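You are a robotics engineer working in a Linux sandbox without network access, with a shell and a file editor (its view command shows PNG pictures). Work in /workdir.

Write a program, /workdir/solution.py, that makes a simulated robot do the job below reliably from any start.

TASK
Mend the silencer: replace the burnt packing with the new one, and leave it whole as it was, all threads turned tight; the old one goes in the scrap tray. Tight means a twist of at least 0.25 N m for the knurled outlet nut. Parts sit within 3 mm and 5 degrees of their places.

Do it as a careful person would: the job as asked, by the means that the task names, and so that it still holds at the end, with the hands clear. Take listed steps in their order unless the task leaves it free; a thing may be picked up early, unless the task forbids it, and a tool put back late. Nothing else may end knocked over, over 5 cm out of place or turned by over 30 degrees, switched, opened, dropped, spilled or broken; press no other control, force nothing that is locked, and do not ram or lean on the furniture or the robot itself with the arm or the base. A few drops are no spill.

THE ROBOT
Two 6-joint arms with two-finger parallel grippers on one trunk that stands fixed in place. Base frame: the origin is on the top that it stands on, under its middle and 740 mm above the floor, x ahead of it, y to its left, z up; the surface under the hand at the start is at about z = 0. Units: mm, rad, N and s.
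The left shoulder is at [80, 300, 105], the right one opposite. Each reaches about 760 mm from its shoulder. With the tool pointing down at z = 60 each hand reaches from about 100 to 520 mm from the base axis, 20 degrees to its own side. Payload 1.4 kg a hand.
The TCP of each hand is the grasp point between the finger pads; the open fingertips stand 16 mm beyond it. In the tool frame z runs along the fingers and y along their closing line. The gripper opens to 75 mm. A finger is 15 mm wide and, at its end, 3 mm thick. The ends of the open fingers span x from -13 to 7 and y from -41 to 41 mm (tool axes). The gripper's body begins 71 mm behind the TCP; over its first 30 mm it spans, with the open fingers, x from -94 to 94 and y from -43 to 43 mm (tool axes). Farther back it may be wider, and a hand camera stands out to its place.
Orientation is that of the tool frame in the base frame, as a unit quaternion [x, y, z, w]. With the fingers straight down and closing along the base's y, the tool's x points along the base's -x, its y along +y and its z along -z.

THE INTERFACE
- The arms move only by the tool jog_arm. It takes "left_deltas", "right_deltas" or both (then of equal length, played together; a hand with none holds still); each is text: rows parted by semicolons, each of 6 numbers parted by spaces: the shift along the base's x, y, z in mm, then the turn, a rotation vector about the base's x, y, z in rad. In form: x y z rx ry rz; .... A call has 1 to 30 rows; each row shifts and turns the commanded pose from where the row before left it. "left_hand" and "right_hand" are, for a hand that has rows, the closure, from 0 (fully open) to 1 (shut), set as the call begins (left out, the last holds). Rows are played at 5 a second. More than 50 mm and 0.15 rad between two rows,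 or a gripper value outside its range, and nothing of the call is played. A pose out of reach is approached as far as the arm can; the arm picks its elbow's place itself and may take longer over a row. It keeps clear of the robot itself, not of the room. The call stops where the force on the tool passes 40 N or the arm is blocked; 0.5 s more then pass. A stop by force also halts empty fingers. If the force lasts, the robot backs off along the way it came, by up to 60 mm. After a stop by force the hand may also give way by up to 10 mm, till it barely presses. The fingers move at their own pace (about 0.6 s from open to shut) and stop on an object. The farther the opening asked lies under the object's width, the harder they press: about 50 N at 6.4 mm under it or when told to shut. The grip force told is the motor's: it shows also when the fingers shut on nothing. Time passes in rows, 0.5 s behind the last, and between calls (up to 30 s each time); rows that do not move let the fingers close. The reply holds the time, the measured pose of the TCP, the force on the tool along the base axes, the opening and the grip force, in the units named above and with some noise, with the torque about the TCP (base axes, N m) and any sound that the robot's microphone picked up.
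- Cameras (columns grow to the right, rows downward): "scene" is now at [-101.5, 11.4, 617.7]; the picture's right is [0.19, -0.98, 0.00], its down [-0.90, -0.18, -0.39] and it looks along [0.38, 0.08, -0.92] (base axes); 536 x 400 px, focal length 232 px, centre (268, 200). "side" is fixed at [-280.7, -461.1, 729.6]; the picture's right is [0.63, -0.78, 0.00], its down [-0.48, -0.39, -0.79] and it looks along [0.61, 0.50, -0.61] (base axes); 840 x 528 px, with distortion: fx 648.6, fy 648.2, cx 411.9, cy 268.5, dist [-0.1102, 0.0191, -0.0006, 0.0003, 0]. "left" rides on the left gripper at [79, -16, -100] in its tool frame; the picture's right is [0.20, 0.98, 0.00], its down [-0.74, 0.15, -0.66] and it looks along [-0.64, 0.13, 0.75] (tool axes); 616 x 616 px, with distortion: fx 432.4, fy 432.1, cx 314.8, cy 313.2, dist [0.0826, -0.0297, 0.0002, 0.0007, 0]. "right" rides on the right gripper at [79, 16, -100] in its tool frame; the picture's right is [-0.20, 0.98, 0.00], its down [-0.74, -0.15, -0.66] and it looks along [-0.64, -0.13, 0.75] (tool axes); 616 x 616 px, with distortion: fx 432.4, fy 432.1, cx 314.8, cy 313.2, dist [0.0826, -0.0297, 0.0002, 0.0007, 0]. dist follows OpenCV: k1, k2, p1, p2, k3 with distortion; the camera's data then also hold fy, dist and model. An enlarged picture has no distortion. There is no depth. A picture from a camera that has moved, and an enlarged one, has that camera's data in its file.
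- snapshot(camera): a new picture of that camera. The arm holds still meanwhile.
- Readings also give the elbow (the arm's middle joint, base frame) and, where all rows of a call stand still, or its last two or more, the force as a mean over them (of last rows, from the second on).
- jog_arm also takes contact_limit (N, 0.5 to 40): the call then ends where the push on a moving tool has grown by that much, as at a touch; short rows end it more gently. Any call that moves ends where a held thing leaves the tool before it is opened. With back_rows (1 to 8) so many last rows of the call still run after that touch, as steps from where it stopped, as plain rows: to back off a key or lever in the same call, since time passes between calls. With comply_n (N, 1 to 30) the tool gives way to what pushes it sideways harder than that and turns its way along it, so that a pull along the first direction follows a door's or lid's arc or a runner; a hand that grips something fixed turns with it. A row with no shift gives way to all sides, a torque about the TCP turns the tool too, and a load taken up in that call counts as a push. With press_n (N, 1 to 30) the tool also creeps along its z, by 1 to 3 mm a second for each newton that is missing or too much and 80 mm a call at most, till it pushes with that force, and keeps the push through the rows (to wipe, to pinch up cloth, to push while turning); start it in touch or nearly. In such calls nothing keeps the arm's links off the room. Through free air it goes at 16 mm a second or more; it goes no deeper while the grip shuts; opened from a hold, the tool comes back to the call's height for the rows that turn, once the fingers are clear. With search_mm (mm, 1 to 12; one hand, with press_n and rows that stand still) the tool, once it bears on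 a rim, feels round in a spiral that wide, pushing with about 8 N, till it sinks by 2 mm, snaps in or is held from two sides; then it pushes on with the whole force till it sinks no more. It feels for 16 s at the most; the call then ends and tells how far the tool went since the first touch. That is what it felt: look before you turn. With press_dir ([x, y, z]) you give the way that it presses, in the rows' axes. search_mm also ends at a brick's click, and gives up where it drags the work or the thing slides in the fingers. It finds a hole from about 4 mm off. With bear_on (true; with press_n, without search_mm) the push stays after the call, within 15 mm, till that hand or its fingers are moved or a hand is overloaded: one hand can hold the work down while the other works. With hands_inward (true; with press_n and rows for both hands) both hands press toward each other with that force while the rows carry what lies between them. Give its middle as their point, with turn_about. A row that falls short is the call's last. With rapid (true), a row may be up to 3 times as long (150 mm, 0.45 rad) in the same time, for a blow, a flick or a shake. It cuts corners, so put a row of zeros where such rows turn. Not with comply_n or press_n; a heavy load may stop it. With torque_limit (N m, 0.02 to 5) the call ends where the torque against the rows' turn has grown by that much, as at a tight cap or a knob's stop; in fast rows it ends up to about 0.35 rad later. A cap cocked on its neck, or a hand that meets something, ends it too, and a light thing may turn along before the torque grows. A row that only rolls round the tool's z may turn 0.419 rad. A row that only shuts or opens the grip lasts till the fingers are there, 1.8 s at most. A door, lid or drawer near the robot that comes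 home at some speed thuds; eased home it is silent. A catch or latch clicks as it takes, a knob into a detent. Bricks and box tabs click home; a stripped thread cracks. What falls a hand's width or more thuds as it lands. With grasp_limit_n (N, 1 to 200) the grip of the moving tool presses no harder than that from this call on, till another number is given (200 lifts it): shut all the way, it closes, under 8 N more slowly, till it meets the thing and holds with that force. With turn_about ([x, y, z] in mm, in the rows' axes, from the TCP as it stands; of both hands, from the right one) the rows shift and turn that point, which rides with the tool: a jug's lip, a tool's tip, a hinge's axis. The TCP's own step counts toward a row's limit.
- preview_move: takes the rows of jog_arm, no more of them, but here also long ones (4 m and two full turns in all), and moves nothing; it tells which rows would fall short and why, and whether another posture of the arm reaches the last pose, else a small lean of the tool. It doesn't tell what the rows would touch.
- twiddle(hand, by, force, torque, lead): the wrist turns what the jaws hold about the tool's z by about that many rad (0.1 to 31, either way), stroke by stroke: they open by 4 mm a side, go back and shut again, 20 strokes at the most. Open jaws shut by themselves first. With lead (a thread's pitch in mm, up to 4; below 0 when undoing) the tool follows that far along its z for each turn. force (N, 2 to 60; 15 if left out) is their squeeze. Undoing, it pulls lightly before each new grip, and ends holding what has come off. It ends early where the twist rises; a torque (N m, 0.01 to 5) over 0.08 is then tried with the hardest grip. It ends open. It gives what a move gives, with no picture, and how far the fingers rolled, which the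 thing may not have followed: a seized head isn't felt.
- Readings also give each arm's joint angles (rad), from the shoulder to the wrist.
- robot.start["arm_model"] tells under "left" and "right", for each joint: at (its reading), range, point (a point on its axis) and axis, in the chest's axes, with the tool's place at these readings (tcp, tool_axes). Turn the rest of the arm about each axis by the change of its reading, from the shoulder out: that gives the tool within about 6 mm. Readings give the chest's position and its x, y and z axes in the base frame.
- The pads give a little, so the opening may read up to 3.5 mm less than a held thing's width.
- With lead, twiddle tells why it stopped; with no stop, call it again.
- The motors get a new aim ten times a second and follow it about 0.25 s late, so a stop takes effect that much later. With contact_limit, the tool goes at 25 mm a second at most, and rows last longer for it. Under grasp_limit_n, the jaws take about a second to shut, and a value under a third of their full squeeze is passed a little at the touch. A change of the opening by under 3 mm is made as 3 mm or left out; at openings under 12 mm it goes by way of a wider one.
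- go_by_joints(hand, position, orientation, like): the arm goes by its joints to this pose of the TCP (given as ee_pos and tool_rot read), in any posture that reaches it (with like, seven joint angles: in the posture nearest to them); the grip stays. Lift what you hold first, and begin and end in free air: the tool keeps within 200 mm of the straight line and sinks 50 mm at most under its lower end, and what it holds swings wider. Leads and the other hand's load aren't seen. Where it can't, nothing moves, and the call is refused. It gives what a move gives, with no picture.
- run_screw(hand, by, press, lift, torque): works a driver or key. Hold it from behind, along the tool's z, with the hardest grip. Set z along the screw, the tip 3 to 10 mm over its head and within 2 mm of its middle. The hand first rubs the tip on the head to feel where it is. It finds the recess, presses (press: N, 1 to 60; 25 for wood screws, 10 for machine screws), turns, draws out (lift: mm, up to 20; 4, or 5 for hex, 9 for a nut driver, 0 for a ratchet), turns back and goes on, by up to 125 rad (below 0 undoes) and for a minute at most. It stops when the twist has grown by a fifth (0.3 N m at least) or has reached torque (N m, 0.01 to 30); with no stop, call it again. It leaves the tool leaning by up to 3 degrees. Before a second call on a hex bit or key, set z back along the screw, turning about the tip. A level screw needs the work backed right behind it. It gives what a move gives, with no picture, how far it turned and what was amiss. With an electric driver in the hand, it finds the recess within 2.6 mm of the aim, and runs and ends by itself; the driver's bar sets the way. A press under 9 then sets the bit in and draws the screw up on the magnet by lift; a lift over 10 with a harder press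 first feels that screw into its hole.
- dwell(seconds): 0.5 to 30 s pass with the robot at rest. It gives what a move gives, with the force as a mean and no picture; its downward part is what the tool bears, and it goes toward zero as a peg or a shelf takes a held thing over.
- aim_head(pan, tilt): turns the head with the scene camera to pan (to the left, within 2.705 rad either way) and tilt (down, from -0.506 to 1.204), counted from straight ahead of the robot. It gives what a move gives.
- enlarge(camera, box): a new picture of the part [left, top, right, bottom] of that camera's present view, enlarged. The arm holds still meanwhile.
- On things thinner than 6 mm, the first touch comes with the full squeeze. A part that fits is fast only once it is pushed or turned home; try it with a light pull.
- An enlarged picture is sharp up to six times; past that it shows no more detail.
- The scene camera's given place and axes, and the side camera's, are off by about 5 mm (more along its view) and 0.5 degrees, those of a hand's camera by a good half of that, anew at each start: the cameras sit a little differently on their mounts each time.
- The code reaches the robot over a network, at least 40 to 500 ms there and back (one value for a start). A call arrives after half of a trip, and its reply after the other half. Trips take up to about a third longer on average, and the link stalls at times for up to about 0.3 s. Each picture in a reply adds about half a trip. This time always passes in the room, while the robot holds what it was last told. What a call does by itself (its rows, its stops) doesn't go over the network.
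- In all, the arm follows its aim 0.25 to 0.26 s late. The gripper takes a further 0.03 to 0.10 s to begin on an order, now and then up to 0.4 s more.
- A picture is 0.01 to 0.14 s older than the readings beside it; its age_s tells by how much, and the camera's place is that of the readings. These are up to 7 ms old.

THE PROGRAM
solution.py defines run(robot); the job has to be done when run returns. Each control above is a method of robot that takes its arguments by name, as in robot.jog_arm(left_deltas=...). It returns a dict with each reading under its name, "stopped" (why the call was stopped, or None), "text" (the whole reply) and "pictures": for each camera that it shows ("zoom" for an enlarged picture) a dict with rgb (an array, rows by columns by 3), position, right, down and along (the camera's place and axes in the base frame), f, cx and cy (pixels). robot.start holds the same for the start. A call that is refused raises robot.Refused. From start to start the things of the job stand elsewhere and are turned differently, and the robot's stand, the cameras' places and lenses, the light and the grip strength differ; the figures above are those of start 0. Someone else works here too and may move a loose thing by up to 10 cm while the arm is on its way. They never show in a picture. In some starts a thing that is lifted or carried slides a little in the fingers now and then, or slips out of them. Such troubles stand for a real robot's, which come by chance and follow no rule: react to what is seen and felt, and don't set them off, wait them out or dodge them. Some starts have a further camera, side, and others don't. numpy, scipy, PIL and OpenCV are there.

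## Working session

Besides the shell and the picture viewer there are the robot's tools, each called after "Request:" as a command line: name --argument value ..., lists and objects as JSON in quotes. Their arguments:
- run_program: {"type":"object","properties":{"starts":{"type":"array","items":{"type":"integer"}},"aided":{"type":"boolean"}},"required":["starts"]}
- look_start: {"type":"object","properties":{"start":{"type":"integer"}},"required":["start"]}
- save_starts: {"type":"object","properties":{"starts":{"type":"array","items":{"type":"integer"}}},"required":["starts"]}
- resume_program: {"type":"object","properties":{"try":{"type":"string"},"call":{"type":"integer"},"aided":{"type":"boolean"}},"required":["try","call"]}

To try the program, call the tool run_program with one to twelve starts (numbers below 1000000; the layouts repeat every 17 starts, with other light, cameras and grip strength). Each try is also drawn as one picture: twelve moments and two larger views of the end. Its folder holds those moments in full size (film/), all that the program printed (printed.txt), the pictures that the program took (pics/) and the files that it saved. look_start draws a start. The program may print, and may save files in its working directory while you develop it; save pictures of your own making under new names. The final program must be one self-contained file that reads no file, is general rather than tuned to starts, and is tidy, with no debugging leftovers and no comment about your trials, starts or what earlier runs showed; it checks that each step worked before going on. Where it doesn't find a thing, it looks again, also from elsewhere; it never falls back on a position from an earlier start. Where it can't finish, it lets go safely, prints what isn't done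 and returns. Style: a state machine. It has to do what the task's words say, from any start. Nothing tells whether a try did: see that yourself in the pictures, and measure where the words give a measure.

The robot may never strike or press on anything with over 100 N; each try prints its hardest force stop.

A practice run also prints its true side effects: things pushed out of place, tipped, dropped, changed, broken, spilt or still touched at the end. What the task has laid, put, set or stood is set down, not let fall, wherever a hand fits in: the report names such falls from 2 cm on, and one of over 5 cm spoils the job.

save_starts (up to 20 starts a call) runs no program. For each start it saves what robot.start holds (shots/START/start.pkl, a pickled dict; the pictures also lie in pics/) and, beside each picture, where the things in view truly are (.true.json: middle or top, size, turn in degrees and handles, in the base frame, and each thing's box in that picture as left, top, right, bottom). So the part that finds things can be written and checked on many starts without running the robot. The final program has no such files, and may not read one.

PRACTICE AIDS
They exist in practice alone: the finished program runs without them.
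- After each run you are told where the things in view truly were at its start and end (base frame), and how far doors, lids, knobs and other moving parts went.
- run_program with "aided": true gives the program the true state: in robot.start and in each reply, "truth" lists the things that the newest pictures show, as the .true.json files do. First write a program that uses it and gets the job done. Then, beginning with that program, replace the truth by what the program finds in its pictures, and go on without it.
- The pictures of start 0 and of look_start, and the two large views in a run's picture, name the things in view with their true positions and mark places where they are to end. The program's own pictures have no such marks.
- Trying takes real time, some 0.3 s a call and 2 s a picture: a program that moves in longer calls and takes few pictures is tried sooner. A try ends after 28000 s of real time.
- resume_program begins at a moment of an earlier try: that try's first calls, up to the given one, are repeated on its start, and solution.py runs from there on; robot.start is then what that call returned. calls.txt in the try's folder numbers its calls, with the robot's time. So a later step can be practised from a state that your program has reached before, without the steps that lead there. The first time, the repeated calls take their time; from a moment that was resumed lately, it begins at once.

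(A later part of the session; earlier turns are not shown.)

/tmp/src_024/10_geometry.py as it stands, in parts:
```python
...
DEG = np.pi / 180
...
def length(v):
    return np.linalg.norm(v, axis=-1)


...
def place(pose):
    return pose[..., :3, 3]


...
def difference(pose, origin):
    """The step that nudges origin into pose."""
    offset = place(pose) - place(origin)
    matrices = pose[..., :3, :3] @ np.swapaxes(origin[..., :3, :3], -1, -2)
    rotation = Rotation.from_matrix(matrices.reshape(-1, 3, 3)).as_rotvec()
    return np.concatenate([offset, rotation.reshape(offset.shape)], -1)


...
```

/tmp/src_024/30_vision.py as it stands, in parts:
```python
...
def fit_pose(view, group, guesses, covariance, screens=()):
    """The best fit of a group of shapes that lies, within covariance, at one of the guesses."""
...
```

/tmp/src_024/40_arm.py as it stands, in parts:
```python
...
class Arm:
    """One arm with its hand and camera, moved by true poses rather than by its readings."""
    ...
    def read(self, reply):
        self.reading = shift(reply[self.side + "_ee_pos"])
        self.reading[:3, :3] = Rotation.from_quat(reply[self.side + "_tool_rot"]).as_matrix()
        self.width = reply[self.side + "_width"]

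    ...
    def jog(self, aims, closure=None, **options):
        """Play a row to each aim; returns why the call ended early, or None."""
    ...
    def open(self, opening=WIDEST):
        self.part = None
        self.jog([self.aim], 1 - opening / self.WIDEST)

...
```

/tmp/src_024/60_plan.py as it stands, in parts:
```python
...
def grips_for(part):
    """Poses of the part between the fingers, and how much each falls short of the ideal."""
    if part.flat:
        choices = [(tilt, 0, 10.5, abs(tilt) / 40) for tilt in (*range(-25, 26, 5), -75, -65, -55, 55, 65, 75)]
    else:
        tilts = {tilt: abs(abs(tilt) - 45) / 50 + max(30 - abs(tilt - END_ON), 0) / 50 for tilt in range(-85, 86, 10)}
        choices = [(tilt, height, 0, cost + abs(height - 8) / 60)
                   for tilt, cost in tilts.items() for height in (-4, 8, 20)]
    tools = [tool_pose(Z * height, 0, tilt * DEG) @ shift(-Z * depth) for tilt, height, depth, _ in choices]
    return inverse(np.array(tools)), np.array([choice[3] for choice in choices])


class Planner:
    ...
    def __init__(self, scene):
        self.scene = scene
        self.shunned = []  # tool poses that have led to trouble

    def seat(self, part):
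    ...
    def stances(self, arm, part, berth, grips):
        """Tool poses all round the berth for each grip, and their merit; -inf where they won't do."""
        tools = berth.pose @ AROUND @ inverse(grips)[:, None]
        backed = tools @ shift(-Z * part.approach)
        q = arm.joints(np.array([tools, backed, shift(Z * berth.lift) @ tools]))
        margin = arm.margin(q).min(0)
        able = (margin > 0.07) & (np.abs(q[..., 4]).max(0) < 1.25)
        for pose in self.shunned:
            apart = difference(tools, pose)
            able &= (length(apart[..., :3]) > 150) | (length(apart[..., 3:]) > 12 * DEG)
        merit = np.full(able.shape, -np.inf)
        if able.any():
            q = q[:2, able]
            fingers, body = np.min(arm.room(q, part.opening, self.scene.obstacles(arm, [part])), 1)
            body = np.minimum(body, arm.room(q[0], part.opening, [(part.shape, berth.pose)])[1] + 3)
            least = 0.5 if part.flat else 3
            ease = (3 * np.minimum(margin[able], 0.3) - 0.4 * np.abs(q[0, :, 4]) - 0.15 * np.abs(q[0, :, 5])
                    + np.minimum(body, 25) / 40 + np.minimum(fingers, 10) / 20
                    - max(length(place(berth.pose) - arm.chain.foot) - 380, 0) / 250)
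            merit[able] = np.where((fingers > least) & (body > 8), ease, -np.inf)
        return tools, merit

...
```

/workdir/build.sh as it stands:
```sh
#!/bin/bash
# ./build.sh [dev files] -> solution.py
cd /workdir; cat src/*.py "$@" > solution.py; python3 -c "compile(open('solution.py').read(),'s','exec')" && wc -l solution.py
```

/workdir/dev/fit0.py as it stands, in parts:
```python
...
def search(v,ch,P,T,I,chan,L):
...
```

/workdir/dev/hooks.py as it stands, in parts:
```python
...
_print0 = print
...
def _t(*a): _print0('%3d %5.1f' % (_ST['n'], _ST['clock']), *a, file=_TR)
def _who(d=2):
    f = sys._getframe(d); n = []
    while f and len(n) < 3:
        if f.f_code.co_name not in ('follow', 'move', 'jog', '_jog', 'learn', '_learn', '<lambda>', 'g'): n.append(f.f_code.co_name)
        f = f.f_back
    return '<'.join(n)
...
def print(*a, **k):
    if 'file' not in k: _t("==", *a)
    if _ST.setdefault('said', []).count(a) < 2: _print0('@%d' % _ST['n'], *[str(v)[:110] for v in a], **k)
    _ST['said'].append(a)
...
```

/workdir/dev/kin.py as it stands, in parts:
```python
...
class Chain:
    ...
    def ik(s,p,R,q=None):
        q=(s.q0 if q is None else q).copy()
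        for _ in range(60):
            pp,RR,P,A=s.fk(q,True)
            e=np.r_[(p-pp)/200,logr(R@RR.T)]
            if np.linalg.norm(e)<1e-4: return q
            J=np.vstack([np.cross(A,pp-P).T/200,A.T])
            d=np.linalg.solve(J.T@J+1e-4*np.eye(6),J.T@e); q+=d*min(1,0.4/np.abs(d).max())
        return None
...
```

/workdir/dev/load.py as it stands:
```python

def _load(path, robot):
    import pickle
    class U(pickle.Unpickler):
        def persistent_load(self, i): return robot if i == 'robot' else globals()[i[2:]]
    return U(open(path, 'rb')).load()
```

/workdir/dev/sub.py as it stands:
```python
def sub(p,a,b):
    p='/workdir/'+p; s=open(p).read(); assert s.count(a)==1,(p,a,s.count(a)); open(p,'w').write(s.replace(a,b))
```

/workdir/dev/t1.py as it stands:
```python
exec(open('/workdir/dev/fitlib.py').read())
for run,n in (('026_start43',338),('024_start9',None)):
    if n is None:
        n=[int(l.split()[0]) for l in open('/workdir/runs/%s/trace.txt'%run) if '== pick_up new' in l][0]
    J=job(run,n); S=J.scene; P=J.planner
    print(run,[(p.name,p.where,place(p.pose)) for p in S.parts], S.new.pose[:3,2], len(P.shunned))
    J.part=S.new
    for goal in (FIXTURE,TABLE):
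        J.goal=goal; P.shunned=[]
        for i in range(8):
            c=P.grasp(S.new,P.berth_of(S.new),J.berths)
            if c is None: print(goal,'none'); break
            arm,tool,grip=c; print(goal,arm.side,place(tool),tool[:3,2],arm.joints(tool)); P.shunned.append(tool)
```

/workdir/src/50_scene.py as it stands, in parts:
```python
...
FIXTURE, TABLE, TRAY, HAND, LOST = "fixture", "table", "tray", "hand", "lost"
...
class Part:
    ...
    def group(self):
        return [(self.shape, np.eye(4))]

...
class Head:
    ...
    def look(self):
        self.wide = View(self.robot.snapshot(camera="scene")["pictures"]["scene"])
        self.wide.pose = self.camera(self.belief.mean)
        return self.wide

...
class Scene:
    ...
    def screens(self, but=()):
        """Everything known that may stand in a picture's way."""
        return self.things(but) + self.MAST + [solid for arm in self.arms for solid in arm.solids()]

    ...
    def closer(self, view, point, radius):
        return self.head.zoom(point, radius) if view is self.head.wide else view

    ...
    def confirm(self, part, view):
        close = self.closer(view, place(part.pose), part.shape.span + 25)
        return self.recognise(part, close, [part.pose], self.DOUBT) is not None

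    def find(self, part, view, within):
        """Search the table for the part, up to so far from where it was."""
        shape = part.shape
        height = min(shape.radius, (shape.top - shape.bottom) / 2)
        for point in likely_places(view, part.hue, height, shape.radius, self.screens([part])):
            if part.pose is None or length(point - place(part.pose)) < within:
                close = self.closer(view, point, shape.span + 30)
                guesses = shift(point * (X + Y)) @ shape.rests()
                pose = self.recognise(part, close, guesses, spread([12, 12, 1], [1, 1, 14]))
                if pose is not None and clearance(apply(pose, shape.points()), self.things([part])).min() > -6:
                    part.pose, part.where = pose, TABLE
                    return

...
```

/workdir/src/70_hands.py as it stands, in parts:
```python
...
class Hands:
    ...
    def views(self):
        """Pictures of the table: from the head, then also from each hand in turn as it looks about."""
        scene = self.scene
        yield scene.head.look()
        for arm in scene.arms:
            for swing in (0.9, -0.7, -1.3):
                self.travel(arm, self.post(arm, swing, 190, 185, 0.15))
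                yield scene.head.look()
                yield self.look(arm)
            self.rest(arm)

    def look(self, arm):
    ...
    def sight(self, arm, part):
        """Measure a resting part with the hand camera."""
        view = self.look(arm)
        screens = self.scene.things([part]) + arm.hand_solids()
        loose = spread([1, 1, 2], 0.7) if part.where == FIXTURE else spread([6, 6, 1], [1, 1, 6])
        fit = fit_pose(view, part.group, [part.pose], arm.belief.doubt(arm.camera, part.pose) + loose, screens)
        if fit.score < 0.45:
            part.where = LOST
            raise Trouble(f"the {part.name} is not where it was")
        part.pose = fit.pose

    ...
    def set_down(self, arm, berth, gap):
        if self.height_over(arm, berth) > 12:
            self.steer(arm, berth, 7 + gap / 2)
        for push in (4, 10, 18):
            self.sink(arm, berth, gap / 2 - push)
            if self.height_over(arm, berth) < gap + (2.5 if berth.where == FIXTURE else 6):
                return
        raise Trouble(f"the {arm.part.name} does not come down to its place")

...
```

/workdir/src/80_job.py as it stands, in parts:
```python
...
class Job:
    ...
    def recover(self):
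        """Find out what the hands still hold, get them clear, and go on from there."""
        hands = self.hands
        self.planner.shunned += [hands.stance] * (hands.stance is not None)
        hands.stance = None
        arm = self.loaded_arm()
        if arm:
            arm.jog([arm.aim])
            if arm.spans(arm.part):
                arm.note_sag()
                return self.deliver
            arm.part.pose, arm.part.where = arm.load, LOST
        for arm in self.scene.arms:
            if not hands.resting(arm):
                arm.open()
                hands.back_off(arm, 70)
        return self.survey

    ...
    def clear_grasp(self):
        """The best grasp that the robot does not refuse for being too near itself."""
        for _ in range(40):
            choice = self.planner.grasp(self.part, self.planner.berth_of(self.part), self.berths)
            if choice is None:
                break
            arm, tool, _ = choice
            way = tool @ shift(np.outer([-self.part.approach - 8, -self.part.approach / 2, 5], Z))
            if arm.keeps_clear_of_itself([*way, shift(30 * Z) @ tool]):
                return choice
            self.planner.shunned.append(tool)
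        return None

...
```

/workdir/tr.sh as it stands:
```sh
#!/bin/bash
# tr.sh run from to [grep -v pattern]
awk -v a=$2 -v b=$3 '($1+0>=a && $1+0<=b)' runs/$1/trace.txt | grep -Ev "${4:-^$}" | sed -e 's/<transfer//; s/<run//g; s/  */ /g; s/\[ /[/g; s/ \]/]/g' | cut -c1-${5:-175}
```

```bash
cd /workdir; ./tr.sh 026_start43 252 290 "share|fit Fix" 200 | grep -v "^2[0-9][0-9] [0-9.]* r " | head -70; echo; grep -h "fit Tra recognise<confirm<put" runs/024_*/trace.txt runs/026_*/trace.txt | awk '{print $6,$7}' | tr '\n' ';'
```

```text
252 488.8 fit old measure_grip<look<lift s0.88 n99 at [330.1 410.2 68.2] tilt 89.2 d [-0. 0. 0.1 0. -0.1 0.1] burnt[340, 408, 69]/90
252 488.8 == deliver burnt packing tray 
253 494.6 l travel<put<deliver n22 d [9.3 -137.1 30.6] p [335.6 277. 102.5] lag [3.4 -1.5 5.9 0.1 -0.9 -0.2] F [-1.1 -0.9 -0.3] Tz 0.02 w 48.9 !! ['stops so far: 1']
254 499.6 l travel<put<deliver n22 d [-41.2 -66.6 -4.5] p [299.2 210.9 103.8] lag [2. -1.3 4.1 0.1 -0.3 0.] F [-1.1 0.5 -0.7] Tz -0.03 w 48.9 !! ['stops so far: 1']
255 499.6 fit old measure_grip<look<put s0.90 n99 at [299.8 212. 96.2] tilt 1.5 d [0.1 -0. 0.2 -0.1 -0. -0.] burnt[308, 214, 101]/178
255 499.6 fit Tra recognise<confirm<put s0.00 n0 at [296. 209.3 -0.5] tilt 0.6 d [0. 0. 0. 0. 0. 0.] tray[300, 210, 18]/0
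257 499.6 fit Tra recognise<confirm<put s0.90 n42 at [296.4 210. -1.7] tilt 0.6 d [0.4 0.7 -1.2 0.1 0.4 0.9] tray[300, 210, 18]/0
258 503.8 l reach<steer<set_down n12 d [-3.4 -2.2 -51.4] p [295.9 209.1 54.7] lag [1.6 -1.8 2.4 0.4 0.2 0.1] F [-0.1 1.9 1.4] Tz -0.07 w 48.9 !! ['stops so far: 1']
259 503.8 fit old measure_grip<look<steer s0.94 n99 at [296.2 210.1 47.6] tilt 0.8 d [0.1 0. 0. 0.1 -0.2 0.] burnt[305, 212, 52]/178
260 506.5 l sink<set_down<put n8 d [-0. -0. -11.2] p [298.1 209.4 53.7] lag [-0.6 -2.1 -7.8 0.6 -0.1 -0.9] F [0. 2.8 9.7] Tz -0.10 w 48.9 !! ['stops so far: 1']
261 506.5 fit old measure_grip<look<sink s0.94 n99 at [298.5 210.5 46.3] tilt 0.9 d [0. 0. 0. -0. 0. -0.] burnt[307, 212, 52]/178
262 510.7 l sink<set_down<put n16 d [-0. 0. -6.] p [299.7 209.6 53.2] lag [-2.2 -2.3 -13.4 0.9 -0.4 -0.8] F [1.4 4.8 14.6] Tz -0.46 w 48.9 !! ['stops so far: 1']
263 510.7 fit old measure_grip<look<sink s0.93 n99 at [300.1 210.8 46.] tilt 1.3 d [-0. -0. -0. -0. -0. 0.] burnt[308, 212, 52]/178
264 516.3 l sink<set_down<put n23 d [0. 0.1 -8.] p [303. 209.2 55.] lag [-5.3 -1.8 -23.3 2.9 -0.9 -2.3] F [1.8 6.3 19.6] Tz -0.61 w 48.9 !! ['stops so far: 1']
265 516.3 fit old measure_grip<look<sink s0.94 n99 at [303.2 209.8 47.8] tilt 3.5 d [-0. -0. -0. -0. 0.1 -0.] burnt[311, 211, 55]/176
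265 516.3 == Setback: the burnt packing does not come down to its place.
265 516.3 == recover burnt packing tray 
266 517.6 l recover n1 d [0. 0. 0.] p [303. 209.2 55.] lag [-5.3 -1.8 -23.3 2.9 -0.9 -2.3] F [1.9 6.7 19.2] Tz -0.53 w 48.9 !! ['stops so far: 1']
266 517.6 == deliver burnt packing tray 
267 526.9 l travel<put<deliver n30 d [-88.1 -22.9 51.2] p [208.1 186.5 79.8] lag [1.2 -0.5 4.2 0. -0.7 -0.4] F [-1.9 -0.8 -1.8] Tz 0.04 w 48.9 !! ['stops so far: 1']
268 533.5 l travel<put<deliver n30 d [-41.3 61.1 -24.6] p [166.9 250.1 56.5] lag [2.3 0.2 4.7 -0.2 -0.1 -0.7] F [0.8 1.5 -0.3] Tz 0.08 w 48.9 !! ['stops so far: 1']
269 537.4 l travel<put<deliver n16 d [34.4 6.9 20.6] p [204.2 257.3 77.2] lag [1.6 1.3 4.5 0.1 0.4 -0.8] F [0.5 -1.1 -1.6] Tz 0.03 w 48.9 !! ['stops so far: 1']
270 541.3 l travel<put<deliver n16 d [84.5 -51.5 -1.6] p [286.9 209.7 72.9] lag [4.7 -0.9 5.6 0.1 -0.1 -0.3] F [-1.1 1.1 -0.6] Tz 0.02 w 48.9 !! ['stops so far: 1']
271 541.3 fit old measure_grip<look<put s0.94 n98 at [286.8 209.6 65.7] tilt 2.5 d [-0.1 -0. 0.1 0. 0.1 0.] burnt[292, 212, 66]/178
271 541.3 fit Tra recognise<confirm<put s0.00 n0 at [296. 209.3 -0.5] tilt 0.6 d [0. 0. 0. 0. 0. 0.] tray[301, 206, 18]/0
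273 541.3 fit Tra recognise<confirm<put s1.00 n13 at [297.7 204.7 -0.9] tilt 0.6 d [1.8 -4.6 -0.3 0. -0.3 1.] tray[301, 206, 18]/0
273 541.3 == Setback: the scrap tray is not where it was.
273 541.3 == recover burnt packing tray 
274 543.9 l recover n1 d [0. 0. 0.] p [287. 209.7 72.9] lag [4.6 -0.9 5.6 0.1 -0.1 -0.3] F [-1.2 1. -0.5] Tz 0.06 w 48.9 !! ['stops so far: 1']
274 543.9 == deliver burnt packing tray 
275 553.3 l travel<put<deliver n30 d [30.3 7.3 42.7] p [314.8 217.3 114.3] lag [3.5 -0.2 4.2 -0.6 0. -0.4] F [-1.9 1.3 -0.8] Tz -0.04 w 48.9 !! ['stops so far: 1']
276 560.0 l travel<put<deliver n30 d [1.6 37.7 -30.1] p [312.2 251.4 83.5] lag [2.7 -0.5 4.5 -0.6 -0.6 0.1] F [-3.4 1.6 -2.] Tz -0.04 w 48.9 !! ['stops so far: 1']
277 565.4 l travel<put<deliver n24 d [44.9 43.5 38.9] p [356.3 291. 119.9] lag [3.8 -1.1 5.6 0.1 -0.8 0.4] F [-0.8 -0.7 -0.3] Tz 0.01 w 48.9 !! ['stops so far: 1']
278 570.9 l travel<put<deliver n24 d [-8.7 55.1 -44.4] p [350.9 343.9 79.2] lag [2.4 -1.5 3.9 0.1 -0. -0.] F [-0.7 0. 0.1] Tz 0.01 w 48.9 !! ['stops so far: 1']
279 570.9 fit old measure_grip<look<put s0.90 n99 at [350.9 344.9 71.8] tilt 0.1 d [-0.1 -0.1 -0.2 -0. 0.1 0.] burnt[361, 346, 77]/179
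280 573.6 l reach<steer<set_down n8 d [-2.8 -0.7 -30.2] p [347.5 342.4 49.7] lag [2.9 -0.9 3.6 0.3 -0.4 -0.1] F [0.3 -0.4 0.6] Tz -0.01 w 48.9 !! ['stops so far: 1']
281 573.6 fit old measure_grip<look<steer s0.96 n99 at [347.5 343.4 42.6] tilt 0.2 d [0. 0. 0. 0.1 -0.1 -0.] burnt[358, 343, 48]/179
282 576.1 l sink<set_down<put n7 d [-0. -0. -11.2] p [347.4 342.4 37.7] lag [3. -0.9 4.6 0.2 -0.3 -0.] F [-1.5 -0.1 -0.1] Tz -0.01 w 48.9 !! ['stops so far: 1']
283 576.1 fit old measure_grip<look<sink s0.84 n98 at [347.6 343.5 30.9] tilt 0.1 d [0.1 0.1 0. 0.2 -0.2 -0.] burnt[358, 343, 36]/179
284 577.5 l open<let_go<put n1 d [0. 0. 0.] c0.08 p [347.8 342.3 38.4] lag [2.6 -0.8 3.9 0.4 -0.1 0.] F [-0.9 0.2 -0.5] Tz 0.00 w 68.7 !! ['stops so far: 1']
285 579.4 l back_off<let_go<put n6 d [-22.2 39.6 43.1] p [327.3 379.2 81.8] lag [1.3 1. 4.1 0.9 -0.1 0.1] F [1.9 2.3 -0.7] Tz 0.01 w 68.7 !! ['stops so far: 1']
286 579.4 fit old sight<let_go<put s0.94 n97 at [346.7 343.2 28.8] tilt 1.5 d [-0.9 -0.3 -2.1 1.2 0.6 0.1] 
286 579.4 == survey burnt packing table 
287 584.7 l travel<rest<survey n19 d [-144.6 110.5 151.9] p [180.1 485.1 228.6] lag [1.2 -0.7 5.3 0.7 -0.2 -0.2] F [0.5 0.5 -1.7] Tz 0.01 w 68.7 !! ['stops so far: 1']
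289 584.7 fit Tra recognise<find<keep_track s0.94 n64 at [297.1 205.5 -0.6] tilt 0.4 d 
290 584.7 fit old recognise<confirm<keep_track s1.00 n105 at [354.8 343.5 30.6] tilt 0.2 d [8.1 0.3 1.8 -1.4 -0.4 0.] 

s0.00 n0;s0.97 n30;s0.00 n0;s0.94 n32;s0.00 n0;s1.00 n30;s0.00 n0;s0.96 n26;s0.00 n0;s1.00 n27;s0.00 n0;s0.97 n30;s0.00 n0;s0.94 n32;s0.00 n0;s1.00 n26;s0.00 n0;s1.00 n31;s0.00 n0;s1.00 n32;s0.00 n0;s1.00 n30;s0.00 n0;s0.97 n31;s0.00 n0;s1.00 n27;s0.00 n0;s0.90 n42;s0.00 n0;s1.00 n13;s0.00 n0;s0.97 n36;s0.00 n0;s0.94 n31;s0.00 n0;s1.00 n31;s0.00 n0;s1.00 n24;s0.00 n0;s1.00 n31;s0.00 n0;s0.93 n30;s0.00 n0;s1.00 n32;s0.00 n0;s0.84 n31;
```

```bash
cd /workdir && python3 - <<'E'
import re,glob
for f in sorted(glob.glob('runs/024_*/trace.txt')+glob.glob('runs/026_*/trace.txt')):
    out=[]
    for l in open(f):
        if 'measure_grip' in l:
            m=re.search(r'fit (\w+) measure_grip<look<(\w+) s([\d.]+) n(\d+).* d \[([^\]]*)\]',l)
            if m:
                d=[float(v) for v in m.group(5).split()]
                if (max(map(abs,d[:3]))>2.5 or max(map(abs,d[3:]))>3) and float(m.group(3))>0.6: out.append('%s:%s/%s %s'%(l.split()[0],m.group(1),m.group(2),[round(v) for v in d]))
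    print(f.split('/')[1],'; '.join(out)[:400])
E
./tr.sh 017_start3 78 86 "share|fit Fix" 220
```

```text
024_start0 
024_start1 
024_start11 349:nut/put [-1, 2, -4, -3, -1, 0]
024_start3 
024_start5 171:old/lift [-1, 3, 0, -1, -1, 0]
024_start6 
024_start8 
024_start9 113:nut/put [0, 0, -8, 0, 0, 0]
026_start21 
026_start40 
026_start41 
026_start42 105:nut/put [0, 0, -8, 3, -4, 0]; 171:old/steer [0, 0, -2, 1, -4, 0]; 213:new/steer [2, 2, 0, 3, -2, 0]
026_start43 192:old/steer [2, -1, 10, 0, -5, -1]
026_start44 
026_start45 236:new/lift [-10, 1, 0, 0, 0, 0]
026_start46 
026_start47 222:new/sink [1, -2, 0, -4, -1, 0]
026_start48 111:nut/lift [-2, -1, 0, 1, -4, 0]
026_start49 
026_start50 91:nut/put [0, 0, -8, -2, -4, 0]; 232:can/put [0, 0, -6, 0, 0, 0]; 292:nut/put [-2, -1, -4, 0, 0, 0]
 78 206.9 r open<unscrew_nut n1 d [0. 0. 0.] c0.22 p [242.3 -99.7 139.7] lag [0.6 -1.5 0.8 -0.6 -0.2 0.] F [1.3 1. 0.3] Tz 0.00 w 58.8 
 79 206.9 fit nut sight<unscrew_nut s0.80 n80 at [241.8 -99.7 129.2] tilt 0.2 d [-0.2 0.2 -0.6 -0.2 -0.1 0.] nut[240, -100, 130]/0
 80 214.5 r unscrew_nut n30 d [-1.9 1.4 -1.6] p [242.1 -99.2 139.8] lag [-0.4 -0.7 -0. 0.2 -0.1 -0.5] F [0.9 1.2 0.8] Tz 0.04 w 58.8 
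 81 216.5 r shut<close_on<unscrew_nut n2 d [0. 0. 0.] c1.00 {'grasp_limit_n': 45} p [241.6 -99.3 139.8] lag [0.1 -0.6 -0. 0.2 -0.2 -0.2] F [0.4 -0.6 1.1] Tz 0.04 w 39.0 
 82 223.3 r unscrew_nut n30 d [1.9 -1.4 1.6] p [243.6 -99.2 140.6] lag [-0.7 -2. -0.1 -0.6 -0.1 0.3] F [0.8 1.3 1.2] Tz -0.07 w 39.0 
 83 224.7 r unscrew_nut n3 d [0. 0. 8.] p [242.8 -100.2 146.3] lag [0.1 -1. 2.1 -0.4 -0.3 0.] F [-0.9 -0.4 -1.5] Tz -0.02 w 39.0 
 84 226.5 r reach<lift_out<unscrew_nut n3 d [0. 0.1 13.4] p [242.7 -101.7 161.2] lag [0. 0. 0. 0. 0. 0.] F [-2. -1.8 -1.6] Tz 0.01 w 15.6 !! ['stopped in row 3 (right hand): the held thing left the tool; the commanded po
 84 226.5 Traceback (most recent call last):
```

```bash
cd /workdir && python3 - <<'E'
exec(open('/workdir/dev/sub.py').read())
P='src/60_plan.py'; H='src/70_hands.py'; J='src/80_job.py'; S='src/50_scene.py'
sub(P,'''        choices = [(tilt, height, 0, cost + abs(height - 8) / 60)
                   for tilt, cost in tilts.items() for height in (-4, 8, 20)]
''','''        holds = ((-4, 0, 0.2), (8, 0, 0), (20, 0, 0.2), (27, 0, 0.6), (8, 8, 0.7), (27, 8, 1.1))
        choices = [(tilt, height, depth, cost + extra) for tilt, cost in tilts.items() for height, depth, extra in holds]
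''')
sub(P,'''        self.shunned = []  # tool poses that have led to trouble
''','''        self.shunned = []  # tool poses that have led to trouble, and how many mm and degrees to keep from each
''')
sub(P,'''        for pose in self.shunned:
            apart = difference(tools, pose)
            able &= (length(apart[..., :3]) > 150) | (length(apart[..., 3:]) > 12 * DEG)
''','''        for pose, mm, degrees in self.shunned:
            apart = difference(tools[able], pose)
            able[able] = (length(apart[:, :3]) > mm) | (length(apart[:, 3:]) > degrees * DEG)
''')
sub(P,'''            least = 0.5 if part.flat else 3
''','''            least = 0.5 if part.flat else 3
            to_foot = np.min([length(place(tools[able]) - other.chain.foot) for other in self.scene.arms], 0)
''')
sub(P,'''                    - max(length(place(berth.pose) - arm.chain.foot) - 380, 0) / 250)
''','''                    - max(length(place(berth.pose) - arm.chain.foot) - 380, 0) / 250
                    - np.maximum(150 - to_foot, 0) / 15)
''')
sub(J,'''        self.planner.shunned += [hands.stance] * (hands.stance is not None)
''','''        self.planner.shunned += [(hands.stance, 150, 12)] * (hands.stance is not None)
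''')
sub(J,'''            self.planner.shunned.append(tool)
''','''            self.planner.shunned.append((tool, 5, 4))
''')
sub(J,'''        for _ in range(40):
            choice''','''        for _ in range(60):
            choice''')
sub(H,'''        view = self.look(arm)
        if berth.where == TRAY and not (scene.confirm(scene.tray, view) or scene.confirm(scene.tray, scene.head.look())):
''','''        self.look(arm)
        if berth.where == TRAY and scene.has_moved(scene.tray):
''')
sub(H,'''gap + (2.5 if berth.where == FIXTURE else 6):''','''gap + {FIXTURE: 2.5, TABLE: 6, TRAY: 9}[berth.where]:''')
sub(S,'''    def find(self, part, view, within):''','''    def has_moved(self, part):
        """Whether the head sees the part's place, and the part is not there."""
        close = self.closer(self.head.look(), place(part.pose), part.shape.span + 25)
        fit = fit_pose(close, part.group, [part.pose], self.DOUBT, self.screens([part]))
        return fit.count > 0 and (fit.score < 0.7 or length(place(fit.pose) - place(part.pose)) > 9)

    def find(self, part, view, within):''')
E
python3 - <<'E'
import numpy as np
from scipy.spatial.transform import Rotation
try: print(Rotation.from_matrix(np.zeros((0,3,3))).as_rotvec().shape)
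except Exception as e: print('ERR',e)
import scipy; print(scipy.__version__)
E
sed -i 's/P.shunned.append(tool)/P.shunned.append((tool,5,4))/; s/^for run,n in .*/import time\nfor run,n in (("026_start43",338),):/' dev/t1.py; time python3 dev/t1.py
```

```text
(0, 3)
1.16.1
026_start43 [('burnt packing', 'tray', array([302.71, 202.66,  40.27])), ('new packing', 'table', array([ 147.71, -215.82,   25.  ])), ('can', 'table', array([ 313.59, -445.66,   43.75])), ('nut', 'table', array([ 349.22, -243.93,    7.34]))] [-0.13  0.99 -0.  ] 1
fixture right [ 145.2  -195.98   25.57] [ 0.05 -0.42 -0.9 ] [ 1.25  0.1   2.06  1.39  0.18 -0.41]
fixture right [ 144.32 -189.03   25.54] [ 0.05 -0.42 -0.9 ] [ 1.27  0.12  2.03  1.39  0.18 -0.39]
fixture right [ 146.71 -207.88   25.63] [ 0.07 -0.57 -0.82] [ 1.27  0.23  2.03  1.45  0.24 -0.36]
fixture right [ 142.64 -185.8    32.66] [ 0.21 -0.4  -0.89] [ 1.37  0.08  2.05  1.39  0.29 -0.23]
fixture right [ 143.89 -185.64   32.77] [ 0.05 -0.42 -0.9 ] [ 1.27  0.12  2.    1.43  0.18 -0.39]
fixture right [ 145.2  -195.98   25.57] [ 0.21 -0.56 -0.8 ] [ 1.36  0.25  2.02  1.43  0.33 -0.18]
fixture right [ 146.71 -207.88   25.63] [ 0.21 -0.56 -0.8 ] [ 1.35  0.21  2.07  1.42  0.34 -0.2 ]
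fixture right [ 144.32 -189.03   25.54] [ 0.21 -0.56 -0.8 ] [ 1.37  0.27  1.99  1.44  0.32 -0.17]
table right [ 144.32 -189.03   25.54] [ 0.05 -0.42 -0.9 ] [ 1.27  0.12  2.03  1.39  0.18 -0.39]
table left [ 145.2  -195.98   25.57] [ 0.09 -0.7  -0.7 ] [-1.39  0.45  1.61  0.3   0.04  0.04]
table right [ 146.71 -207.88   25.63] [ 0.07 -0.57 -0.82] [ 1.27  0.23  2.03  1.45  0.24 -0.36]
table right [ 145.2  -195.98   25.57] [ 0.21 -0.56 -0.8 ] [ 1.36  0.25  2.02  1.43  0.33 -0.18]
table left [ 144.32 -189.03   25.54] [ 0.09 -0.7  -0.7 ] [-1.39  0.43  1.64  0.28  0.04  0.04]
table right [ 142.64 -185.8    32.66] [ 0.21 -0.4  -0.89] [ 1.37  0.08  2.05  1.39  0.29 -0.23]
table left [ 143.61 -183.39   31.17] [ 0.09 -0.7  -0.7 ] [-1.39  0.4   1.66  0.3   0.04  0.04]
table right [ 143.89 -185.64   32.77] [ 0.05 -0.42 -0.9 ] [ 1.27  0.12  2.    1.43  0.18 -0.39]
real	0m14.514s
user	0m17.135s
sys	0m1.437s
```

```bash
cd /workdir && cat > dev/drop.py <<'E'

# dev only: let go of a part mid-carry to exercise the recovery
_CASES = eval(open('/workdir/dev/cases.txt').read())
for _k in range(99):
    try: os.mkdir('/tmp/cases/%d' % _k); break
    except FileExistsError: pass
_CASE = _CASES[_k % len(_CASES)]; _print0('case', _CASE); _CNT = {}
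_follow0 = Arm.follow
def _follow(self, poses, pace=1.0, **o):
    who = _who(2)
    if self.part is not None:
        key = (self.part.name[:3], 'travel' if who.startswith('travel<put') else 'lift' if who.startswith('reach<lift') else '')
        if key[1] == 'travel' or key[1] == 'lift' and length(place(poses[-1]) - place(self.pose)) > 18:
            _CNT[key] = _CNT.get(key, 0) + 1
            if (*key, _CNT[key]) == _CASE[:3]:
                k = max(1, int(len(poses) * _CASE[3])); _follow0(self, poses[:k], pace, **o)
                _t('== DROP at', place(self.load)); _print0('drop', place(self.load).round())
                self.jog([self.aim], 1 - min(self.width + 9, 75) / 75); self.jog([self.aim] * 3); self.jog([self.aim], 1.0); self.aim = self.reading
                return 'the held thing left the tool'
    return _follow0(self, poses, pace, **o)
Arm.follow = _follow
E
cat > dev/cases.txt <<'E'
[('nut','lift',1,0.6),('nut','travel',1,0.3),('nut','travel',2,0.6),('can','lift',1,0.4),('can','travel',1,0.8),('can','lift',2,0.7),
 ('can','travel',2,0.5),('bur','lift',1,0.5),('bur','travel',1,0.45),('new','lift',1,0.9),('new','travel',1,0.6),('nut','travel',2,0.95)]
E
rm -rf /tmp/cases; mkdir /tmp/cases; ./build.sh dev/hooks.py dev/drop.py
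```

```text
1953 solution.py
```

Request:
run_program --starts '[43,51,52,53,54,55,56,57,58,59,61,62]' --aided true

```text
start 43: the program ran to its end; ended at 885 s after 488 calls; force stops 0; side effects: none; picture: runs/028_start43/film.png
truly, at the start (base frame, mm): new packing middle [149.0, -213.0, 25.0], turned 7.0 degrees; silencer can middle [290.0, -50.0, 59.0], turned -90.0 degrees; silencer end cap middle [290.0, -50.0, 106.0], turned -90.0 degrees; knurled outlet nut middle [290.0, -50.0, 124.0], turned -90.0 degrees; scrap tray top [300.0, 210.0, 4.0], turned -90.0 degrees; scrap tray middle [300.0, 210.0, 18.0], turned -90.0 degrees; leaflet middle [581.0, 194.0, 133.0], turned -87.0 degrees; spray can middle [710.0, 550.0, 105.0], turned -114.0 degrees
truly, at the end (base frame, mm): new packing middle [291.0, -49.0, 59.0], turned -134.0 degrees; silencer can middle [291.0, -50.0, 59.0], turned -94.0 degrees; silencer end cap middle [290.0, -50.0, 106.0], turned -94.0 degrees; knurled outlet nut middle [290.0, -50.0, 125.0], turned -44.0 degrees; burnt packing middle [309.0, 208.0, 39.0], turned -63.0 degrees; scrap tray top [300.0, 210.0, 4.0], turned -90.0 degrees; scrap tray middle [300.0, 210.0, 18.0], turned -90.0 degrees
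case ('bur', 'lift', 1, 0.5)
drop [286. -52. 124.]
@175 Setback: the left arm stopped: the held thing left the tool.
@488 The silencer is mended.

start 51: the program ran to its end; ended at 805 s after 437 calls; force stops 0; side effects: none; picture: runs/028_start51/film.png
truly, at the start (base frame, mm): new packing middle [254.0, -203.0, 25.0], turned -119.0 degrees; silencer can middle [240.0, 0.0, 59.0], turned -90.0 degrees; silencer end cap middle [240.0, 0.0, 106.0], turned -90.0 degrees; knurled outlet nut middle [240.0, 0.0, 124.0], turned -90.0 degrees; scrap tray top [250.0, 260.0, 4.0], turned -90.0 degrees; leaflet middle [506.0, 165.0, 133.0], turned -99.0 degrees; scrap tray middle [250.0, 260.0, 18.0], turned -90.0 degrees; anti-seize tin middle [660.0, -580.0, 35.0], turned -67.0 degrees; spray can middle [660.0, 600.0, 105.0], turned -114.0 degrees
truly, at the end (base frame, mm): new packing middle [240.0, 1.0, 59.0], turned -125.0 degrees; silencer can middle [240.0, 1.0, 59.0], turned -107.0 degrees; silencer end cap middle [240.0, 0.0, 106.0], turned -107.0 degrees; knurled outlet nut middle [240.0, 0.0, 124.0], turned -96.0 degrees; burnt packing middle [254.0, 259.0, 39.0], turned -3.0 degrees; scrap tray top [250.0, 260.0, 4.0], turned -90.0 degrees; scrap tray middle [250.0, 260.0, 18.0], turned -90.0 degrees
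case ('can', 'travel', 2, 0.5)
drop [ 367. -192.  153.]
@248 Setback: the right arm stopped: the held thing left the tool.
@437 The silencer is mended.

start 52: the program ran to its end; ended at 1068 s after 511 calls; force stops 1, the hardest at 41 N; side effects: none; picture: runs/028_start52/film.png
truly, at the start (base frame, mm): new packing middle [155.0, -100.0, 25.0], turned 71.0 degrees; silencer can middle [290.0, -150.0, 59.0], turned -90.0 degrees; silencer end cap middle [290.0, -150.0, 106.0], turned -90.0 degrees; knurled outlet nut middle [290.0, -150.0, 124.0], turned -90.0 degrees; scrap tray top [300.0, 110.0, 4.0], turned -90.0 degrees; leaflet middle [551.0, 157.0, 133.0], turned -94.0 degrees; scrap tray middle [300.0, 110.0, 18.0], turned -90.0 degrees; spray can middle [710.0, 450.0, 105.0], turned -114.0 degrees
truly, at the end (base frame, mm): 
case ('bur', 'travel', 1, 0.45)
drop [309. -33. 190.]
@172 Setback: the right arm stopped: the held thing left the tool.
@206 Setback: the scrap tray is not where it was.
@217 Setback: the burnt packing does not come down to its place.
@228 Setback: the burnt packing is not where it was.
@381 Setback: the nut is not where it was.
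@511 The silencer is mended.

start 53: the program ran to its end; ended at 1847 s after 978 calls; force stops 0; side effects: none; picture: runs/028_start53/film.png
truly, at the start (base frame, mm): new packing middle [258.0, -215.0, 25.0], turned -13.0 degrees; silencer can middle [290.0, -50.0, 59.0], turned -90.0 degrees; silencer end cap middle [290.0, -50.0, 106.0], turned -90.0 degrees; knurled outlet nut middle [290.0, -50.0, 124.0], turned -90.0 degrees; scrap tray top [300.0, 210.0, 4.0], turned -90.0 degrees; scrap tray middle [300.0, 210.0, 18.0], turned -90.0 degrees; leaflet middle [612.0, 174.0, 133.0], turned -107.0 degrees; spray can middle [710.0, 550.0, 105.0], turned -114.0 degrees
truly, at the end (base frame, mm): new packing middle [289.0, -51.0, 59.0], turned -139.0 degrees; silencer can middle [290.0, -51.0, 59.0], turned -94.0 degrees; silencer end cap middle [290.0, -51.0, 106.0], turned -99.0 degrees; knurled outlet nut middle [290.0, -50.0, 124.0], turned -109.0 degrees; burnt packing middle [307.0, 207.0, 39.0], turned -46.0 degrees; scrap tray top [300.0, 210.0, 4.0], turned -90.0 degrees; scrap tray middle [300.0, 210.0, 18.0], turned -90.0 degrees
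case ('can', 'lift', 1, 0.4)
drop [284. -53. 113.]
@135 Setback: the right arm stopped: the held thing left the tool.
@193 Setback: not found: can.
@248 Setback: not found: can.
@978 The silencer is mended.

start 54: the program ran to its end; ended at 774 s after 444 calls; force stops 0; side effects: none; picture: runs/028_start54/film.png
truly, at the start (base frame, mm): new packing middle [275.0, -351.0, 25.0], turned 140.0 degrees; silencer can middle [240.0, -100.0, 59.0], turned -90.0 degrees; silencer end cap middle [240.0, -100.0, 106.0], turned -90.0 degrees; knurled outlet nut middle [240.0, -100.0, 124.0], turned -90.0 degrees; scrap tray top [250.0, 160.0, 4.0], turned -90.0 degrees; scrap tray middle [250.0, 160.0, 18.0], turned -90.0 degrees; leaflet middle [490.0, 77.0, 133.0], turned -98.0 degrees; spray can middle [660.0, 500.0, 105.0], turned -114.0 degrees
truly, at the end (base frame, mm): 
case ('nut', 'travel', 2, 0.6)
drop [ 325. -162.  147.]
@310 Setback: the right arm stopped: the held thing left the tool.
@444 The silencer is mended.

start 55: the program ran to its end; ended at 743 s after 416 calls; force stops 0; side effects: none; picture: runs/028_start55/film.png
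truly, at the start (base frame, mm): new packing middle [98.0, -140.0, 25.0], turned -20.0 degrees; silencer can middle [290.0, -100.0, 59.0], turned -90.0 degrees; silencer end cap middle [290.0, -100.0, 106.0], turned -90.0 degrees; knurled outlet nut middle [290.0, -100.0, 124.0], turned -90.0 degrees; scrap tray top [300.0, 160.0, 4.0], turned -90.0 degrees; scrap tray middle [300.0, 160.0, 18.0], turned -90.0 degrees; leaflet middle [565.0, 17.0, 133.0], turned -72.0 degrees; spray can middle [710.0, 500.0, 105.0], turned -114.0 degrees
truly, at the end (base frame, mm): new packing middle [290.0, -100.0, 59.0], turned -140.0 degrees; silencer can middle [290.0, -99.0, 59.0], turned -92.0 degrees; silencer end cap middle [290.0, -100.0, 106.0], turned -92.0 degrees; knurled outlet nut middle [290.0, -100.0, 124.0], turned -50.0 degrees; burnt packing middle [304.0, 160.0, 39.0], turned -58.0 degrees; scrap tray top [300.0, 160.0, 4.0], turned -90.0 degrees; scrap tray middle [300.0, 160.0, 18.0], turned -90.0 degrees
case ('can', 'travel', 1, 0.8)
drop [ 330. -412.  108.]
@153 Setback: the right arm stopped: the held thing left the tool.
@416 The silencer is mended.

start 56: the program ran to its end; ended at 703 s after 305 calls; force stops 0; side effects: none; picture: runs/028_start56/film.png
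truly, at the start (base frame, mm): new packing middle [164.0, -139.0, 25.0], turned 92.0 degrees; silencer can middle [290.0, -50.0, 59.0], turned -90.0 degrees; silencer end cap middle [290.0, -50.0, 106.0], turned -90.0 degrees; knurled outlet nut middle [290.0, -50.0, 124.0], turned -90.0 degrees; scrap tray top [300.0, 210.0, 4.0], turned -90.0 degrees; scrap tray middle [300.0, 210.0, 18.0], turned -90.0 degrees; leaflet middle [584.0, 66.0, 133.0], turned -96.0 degrees; spray can middle [710.0, 550.0, 105.0], turned -114.0 degrees
truly, at the end (base frame, mm): 
case ('can', 'lift', 2, 0.7)
drop [ 315. -448.   78.]
@253 Setback: the right arm stopped: the held thing left the tool.
@256 Setback: the can is not seen in the hand.
@259 Setback: the can is not seen in the hand.
@281 Setback: no clear way for the right arm.
@293 Setback: no clear way for the right arm.
@295 Setback: the can cannot be put down the way it is held.
@296 Setback: the can cannot be put down the way it is held.
@305 Not done: the can is not in its place; the nut is not in its place; the nut has not been tightened.

start 57: the program ran to its end; ended at 779 s after 456 calls; force stops 0; side effects: none; picture: runs/028_start57/film.png
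truly, at the start (base frame, mm): new packing middle [328.0, -145.0, 25.0], turned -117.0 degrees; silencer can middle [290.0, 50.0, 59.0], turned -90.0 degrees; silencer end cap middle [290.0, 50.0, 106.0], turned -90.0 degrees; knurled outlet nut middle [290.0, 50.0, 124.0], turned -90.0 degrees; scrap tray top [300.0, 310.0, 4.0], turned -90.0 degrees; scrap tray middle [300.0, 310.0, 18.0], turned -90.0 degrees; leaflet middle [634.0, 276.0, 133.0], turned -102.0 degrees; anti-seize tin middle [710.0, -530.0, 35.0], turned -67.0 degrees
truly, at the end (base frame, mm): new packing middle [290.0, 49.0, 59.0], turned -65.0 degrees; silencer can middle [290.0, 49.0, 59.0], turned -90.0 degrees; silencer end cap middle [290.0, 50.0, 106.0], turned -90.0 degrees; knurled outlet nut middle [290.0, 50.0, 124.0], turned -51.0 degrees; burnt packing middle [306.0, 310.0, 39.0], turned -24.0 degrees; scrap tray top [300.0, 310.0, 4.0], turned -90.0 degrees; scrap tray middle [300.0, 310.0, 18.0], turned -90.0 degrees
case ('nut', 'lift', 1, 0.6)
drop [286. 509.  38.]
@319 Setback: the left arm stopped: the held thing left the tool.
@456 The silencer is mended.

start 58: the program ran to its end; ended at 994 s after 556 calls; force stops 0; side effects: none; picture: runs/028_start58/film.png
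truly, at the start (base frame, mm): new packing middle [323.0, -244.0, 25.0], turned 19.0 degrees; silencer can middle [290.0, -100.0, 59.0], turned -90.0 degrees; silencer end cap middle [290.0, -100.0, 106.0], turned -90.0 degrees; knurled outlet nut middle [290.0, -100.0, 124.0], turned -90.0 degrees; scrap tray top [300.0, 160.0, 4.0], turned -90.0 degrees; scrap tray middle [300.0, 160.0, 18.0], turned -90.0 degrees; leaflet middle [568.0, 97.0, 133.0], turned -109.0 degrees; spray can middle [710.0, 500.0, 105.0], turned -114.0 degrees
truly, at the end (base frame, mm): new packing middle [290.0, -100.0, 59.0], turned -112.0 degrees; silencer can middle [291.0, -99.0, 59.0], turned -71.0 degrees; silencer end cap middle [291.0, -100.0, 106.0], turned -72.0 degrees; knurled outlet nut middle [290.0, -100.0, 124.0], turned -33.0 degrees; burnt packing middle [311.0, 152.0, 39.0], turned -50.0 degrees; scrap tray top [301.0, 159.0, 4.0], turned -89.0 degrees; scrap tray middle [301.0, 159.0, 18.0], turned -89.0 degrees
case ('new', 'travel', 1, 0.6)
drop [ 342. -125.  210.]
@223 Setback: the right arm stopped: the held thing left the tool.
@303 Setback: the new packing is not seen in the hand.
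@304 Setback: the new packing cannot be put down the way it is held.
@320 Setback: the new packing is not where it was.
@556 The silencer is mended.

start 59: the program ran to its end; ended at 773 s after 432 calls; force stops 0; side effects: none; picture: runs/028_start59/film.png
truly, at the start (base frame, mm): new packing middle [251.0, -120.0, 25.0], turned 8.0 degrees; silencer can middle [290.0, 50.0, 59.0], turned -90.0 degrees; silencer end cap middle [290.0, 50.0, 106.0], turned -90.0 degrees; knurled outlet nut middle [290.0, 50.0, 124.0], turned -90.0 degrees; scrap tray top [300.0, 310.0, 4.0], turned -90.0 degrees; scrap tray middle [300.0, 310.0, 18.0], turned -90.0 degrees; leaflet middle [575.0, 235.0, 133.0], turned -104.0 degrees
truly, at the end (base frame, mm): new packing middle [290.0, 51.0, 59.0], turned -8.0 degrees; silencer can middle [290.0, 51.0, 59.0], turned -88.0 degrees; silencer end cap middle [290.0, 50.0, 106.0], turned -89.0 degrees; knurled outlet nut middle [290.0, 50.0, 124.0], turned -81.0 degrees; burnt packing middle [307.0, 310.0, 39.0], turned -21.0 degrees; scrap tray top [300.0, 310.0, 4.0], turned -90.0 degrees; scrap tray middle [300.0, 310.0, 18.0], turned -90.0 degrees
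case ('new', 'lift', 1, 0.9)
drop [ 256. -122.   65.]
@203 Setback: the left arm stopped: the held thing left the tool.
@432 The silencer is mended.

start 61: the program ran to its end; ended at 2026 s after 901 calls; force stops 0; side effects: none; picture: runs/028_start61/film.png
truly, at the start (base frame, mm): new packing middle [215.0, 27.0, 25.0], turned -2.0 degrees; silencer can middle [290.0, 0.0, 59.0], turned -90.0 degrees; silencer end cap middle [290.0, 0.0, 106.0], turned -90.0 degrees; knurled outlet nut middle [290.0, 0.0, 124.0], turned -90.0 degrees; scrap tray top [300.0, 260.0, 4.0], turned -90.0 degrees; scrap tray middle [300.0, 260.0, 18.0], turned -90.0 degrees; leaflet middle [592.0, 109.0, 133.0], turned -78.0 degrees; anti-seize tin middle [710.0, -580.0, 35.0], turned -67.0 degrees; spray can middle [710.0, 600.0, 105.0], turned -114.0 degrees
truly, at the end (base frame, mm): new packing middle [290.0, 0.0, 59.0], turned -70.0 degrees; silencer can middle [290.0, 1.0, 59.0], turned -91.0 degrees; silencer end cap middle [290.0, 1.0, 106.0], turned -118.0 degrees; knurled outlet nut middle [290.0, 0.0, 125.0], turned 146.0 degrees; burnt packing middle [305.0, 258.0, 39.0], turned -34.0 degrees; scrap tray top [300.0, 260.0, 4.0], turned -90.0 degrees; scrap tray middle [300.0, 260.0, 18.0], turned -90.0 degrees
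case ('nut', 'travel', 1, 0.3)
drop [303. -28. 159.]
@121 Setback: the right arm stopped: the held thing left the tool.
@231 Setback: the new packing is not seen in the hand.
@413 Setback: the nut does not run down its thread.
@535 Setback: the nut does not run down its thread.
@595 Setback: the nut is not where it was.
@846 Setback: the nut is not where it was.
@853 Setback: no hand has room to turn the nut.
@856 Setback: no hand has room to turn the nut.
@901 Not done: the nut has not been tightened.

start 62: the program ran to its end; ended at 4157 s after 2723 calls; force stops 0; side effects: none; picture: runs/028_start62/film.png
truly, at the start (base frame, mm): new packing middle [31.0, -109.0, 25.0], turned 69.0 degrees; silencer can middle [240.0, 0.0, 59.0], turned -90.0 degrees; silencer end cap middle [240.0, 0.0, 106.0], turned -90.0 degrees; knurled outlet nut middle [240.0, 0.0, 124.0], turned -90.0 degrees; scrap tray top [250.0, 260.0, 4.0], turned -90.0 degrees; leaflet middle [571.0, 217.0, 133.0], turned -99.0 degrees; scrap tray middle [250.0, 260.0, 18.0], turned -90.0 degrees; anti-seize tin middle [660.0, -580.0, 35.0], turned -67.0 degrees; spray can middle [660.0, 600.0, 105.0], turned -114.0 degrees
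truly, at the end (base frame, mm): new packing middle [241.0, 1.0, 59.0], turned -106.0 degrees; silencer can middle [240.0, 1.0, 59.0], turned -98.0 degrees; silencer end cap middle [240.0, 1.0, 106.0], turned -123.0 degrees; knurled outlet nut middle [240.0, -1.0, 125.0], turned -140.0 degrees; burnt packing middle [257.0, 258.0, 39.0], turned -8.0 degrees; scrap tray top [250.0, 260.0, 4.0], turned -90.0 degrees; scrap tray middle [250.0, 260.0, 18.0], turned -90.0 degrees
case ('nut', 'travel', 2, 0.95)
@197 Setback: the right arm stopped: right hand out of reach, approached as far as the arm can.
drop [230.  13. 182.]
@345 Setback: the left arm stopped: the held thing left the tool.
@409 Setback: not found: nut.
@469 Setback: not found: nut.
@552 Setback: the nut is not where it was.
@634 Setback: the nut is not where it was.
@981 Setback: the nut does not run down its thread.
@1096 Setback: the nut does not run down its thread.
@2723 Not done: the nut has not been tightened.
```

```bash
cd /workdir; for s in 61 62; do echo "--- $s"; grep "==" runs/028_start$s/trace.txt | grep -v "choose\|survey\|recover" | cut -c1-110 | sed -n 4,34p;  grep -o "nut\[[^]]*\]/[0-9]*" runs/028_start$s/trace.txt | awk -F/ '{print $2}' | uniq | tr '\n' ' ' | cut -c1-300; done
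```

```text
--- 61
117 314.5 == DROP at [302.7 -27.9 159.1]
121 321.8 == Setback: the right arm stopped: the held thing left the tool.
132 335.1 == pick_up can table 
149 372.9 == deliver can table 
166 398.0 == pick_up burnt packing tray 
181 432.8 == deliver burnt packing tray 
200 460.3 == pick_up new packing fixture 
216 495.4 == deliver new packing fixture 
231 528.9 == Setback: the new packing is not seen in the hand.
232 531.6 == deliver new packing fixture 
262 595.8 == pick_up can fixture 
279 625.7 == deliver can fixture 
326 695.1 == pick_up nut fixture 
340 723.8 == deliver nut fixture 
357 749.1 == tighten_nut nut fixture 
413 938.4 == Setback: the nut does not run down its thread.
414 941.0 == unscrew_nut nut fixture 
431 971.1 == deliver nut table 
446 995.1 == pick_up nut fixture 
461 1022.7 == deliver nut fixture 
478 1049.4 == tighten_nut nut fixture 
535 1240.7 == Setback: the nut does not run down its thread.
536 1243.3 == unscrew_nut nut fixture 
552 1272.1 == deliver nut table 
567 1296.2 == pick_up nut fixture 
582 1322.8 == deliver nut fixture 
595 1342.7 == Setback: the nut is not where it was.
602 1352.5 == tighten_nut nut fixture 
660 1543.0 == Setback: the nut does not run down its thread.
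661 1545.7 == unscrew_nut nut fixture 
677 1574.2 == deliver nut table 
0 1 180 179 178 180 179 180 179 180 179 180 179 180 179 180 179 178 179 178 180 179 178 180 178 179 180 179 178 180 
--- 62
121 282.2 == pick_up can table 
136 309.2 == deliver can table 
152 327.9 == pick_up burnt packing tray 
166 354.4 == deliver burnt packing tray 
186 376.8 == pick_up new packing fixture 
197 395.7 == Setback: the right arm stopped: right hand out of reach, approached as far as the arm can.
207 403.3 == pick_up new packing fixture 
238 441.8 == deliver new packing fixture 
264 478.7 == pick_up can fixture 
279 501.8 == deliver can fixture 
324 550.0 == pick_up nut fixture 
339 567.2 == deliver nut fixture 
341 575.7 == DROP at [230.3  12.8 182.1]
345 582.4 == Setback: the left arm stopped: the held thing left the tool.
409 674.1 == Setback: not found: nut.
469 759.3 == Setback: not found: nut.
531 845.8 == Setback: not found: nut.
545 859.8 == pick_up nut fixture 
552 871.5 == Setback: the nut is not where it was.
616 968.8 == Setback: not found: nut.
630 982.7 == pick_up nut fixture 
634 989.6 == Setback: the nut is not where it was.
685 1065.6 == pick_up nut fixture 
689 1073.2 == Setback: the nut is not where it was.
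753 1167.4 == Setback: not found: nut.
791 1217.1 == pick_up nut fixture 
796 1226.5 == Setback: the nut is not where it was.
860 1319.4 == Setback: not found: nut.
899 1369.6 == pick_up nut fixture 
914 1387.5 == deliver nut fixture 
931 1406.8 == tighten_nut nut fixture 
0 1 2 0 1 170 164 177 178 179 180 179 178 179 180 179 180 179 178 177 180 178 180 179 177 180 178 180 179 178 177 180 179 177 178 180 179 180 179 178 177 180 177 178 180 179 180 179 177 178 180 177 178 180 179 178 180 176 178 180 179 178 177 178 180 179 176 178 180 179 178 180 179 177 178 180 179 17
```

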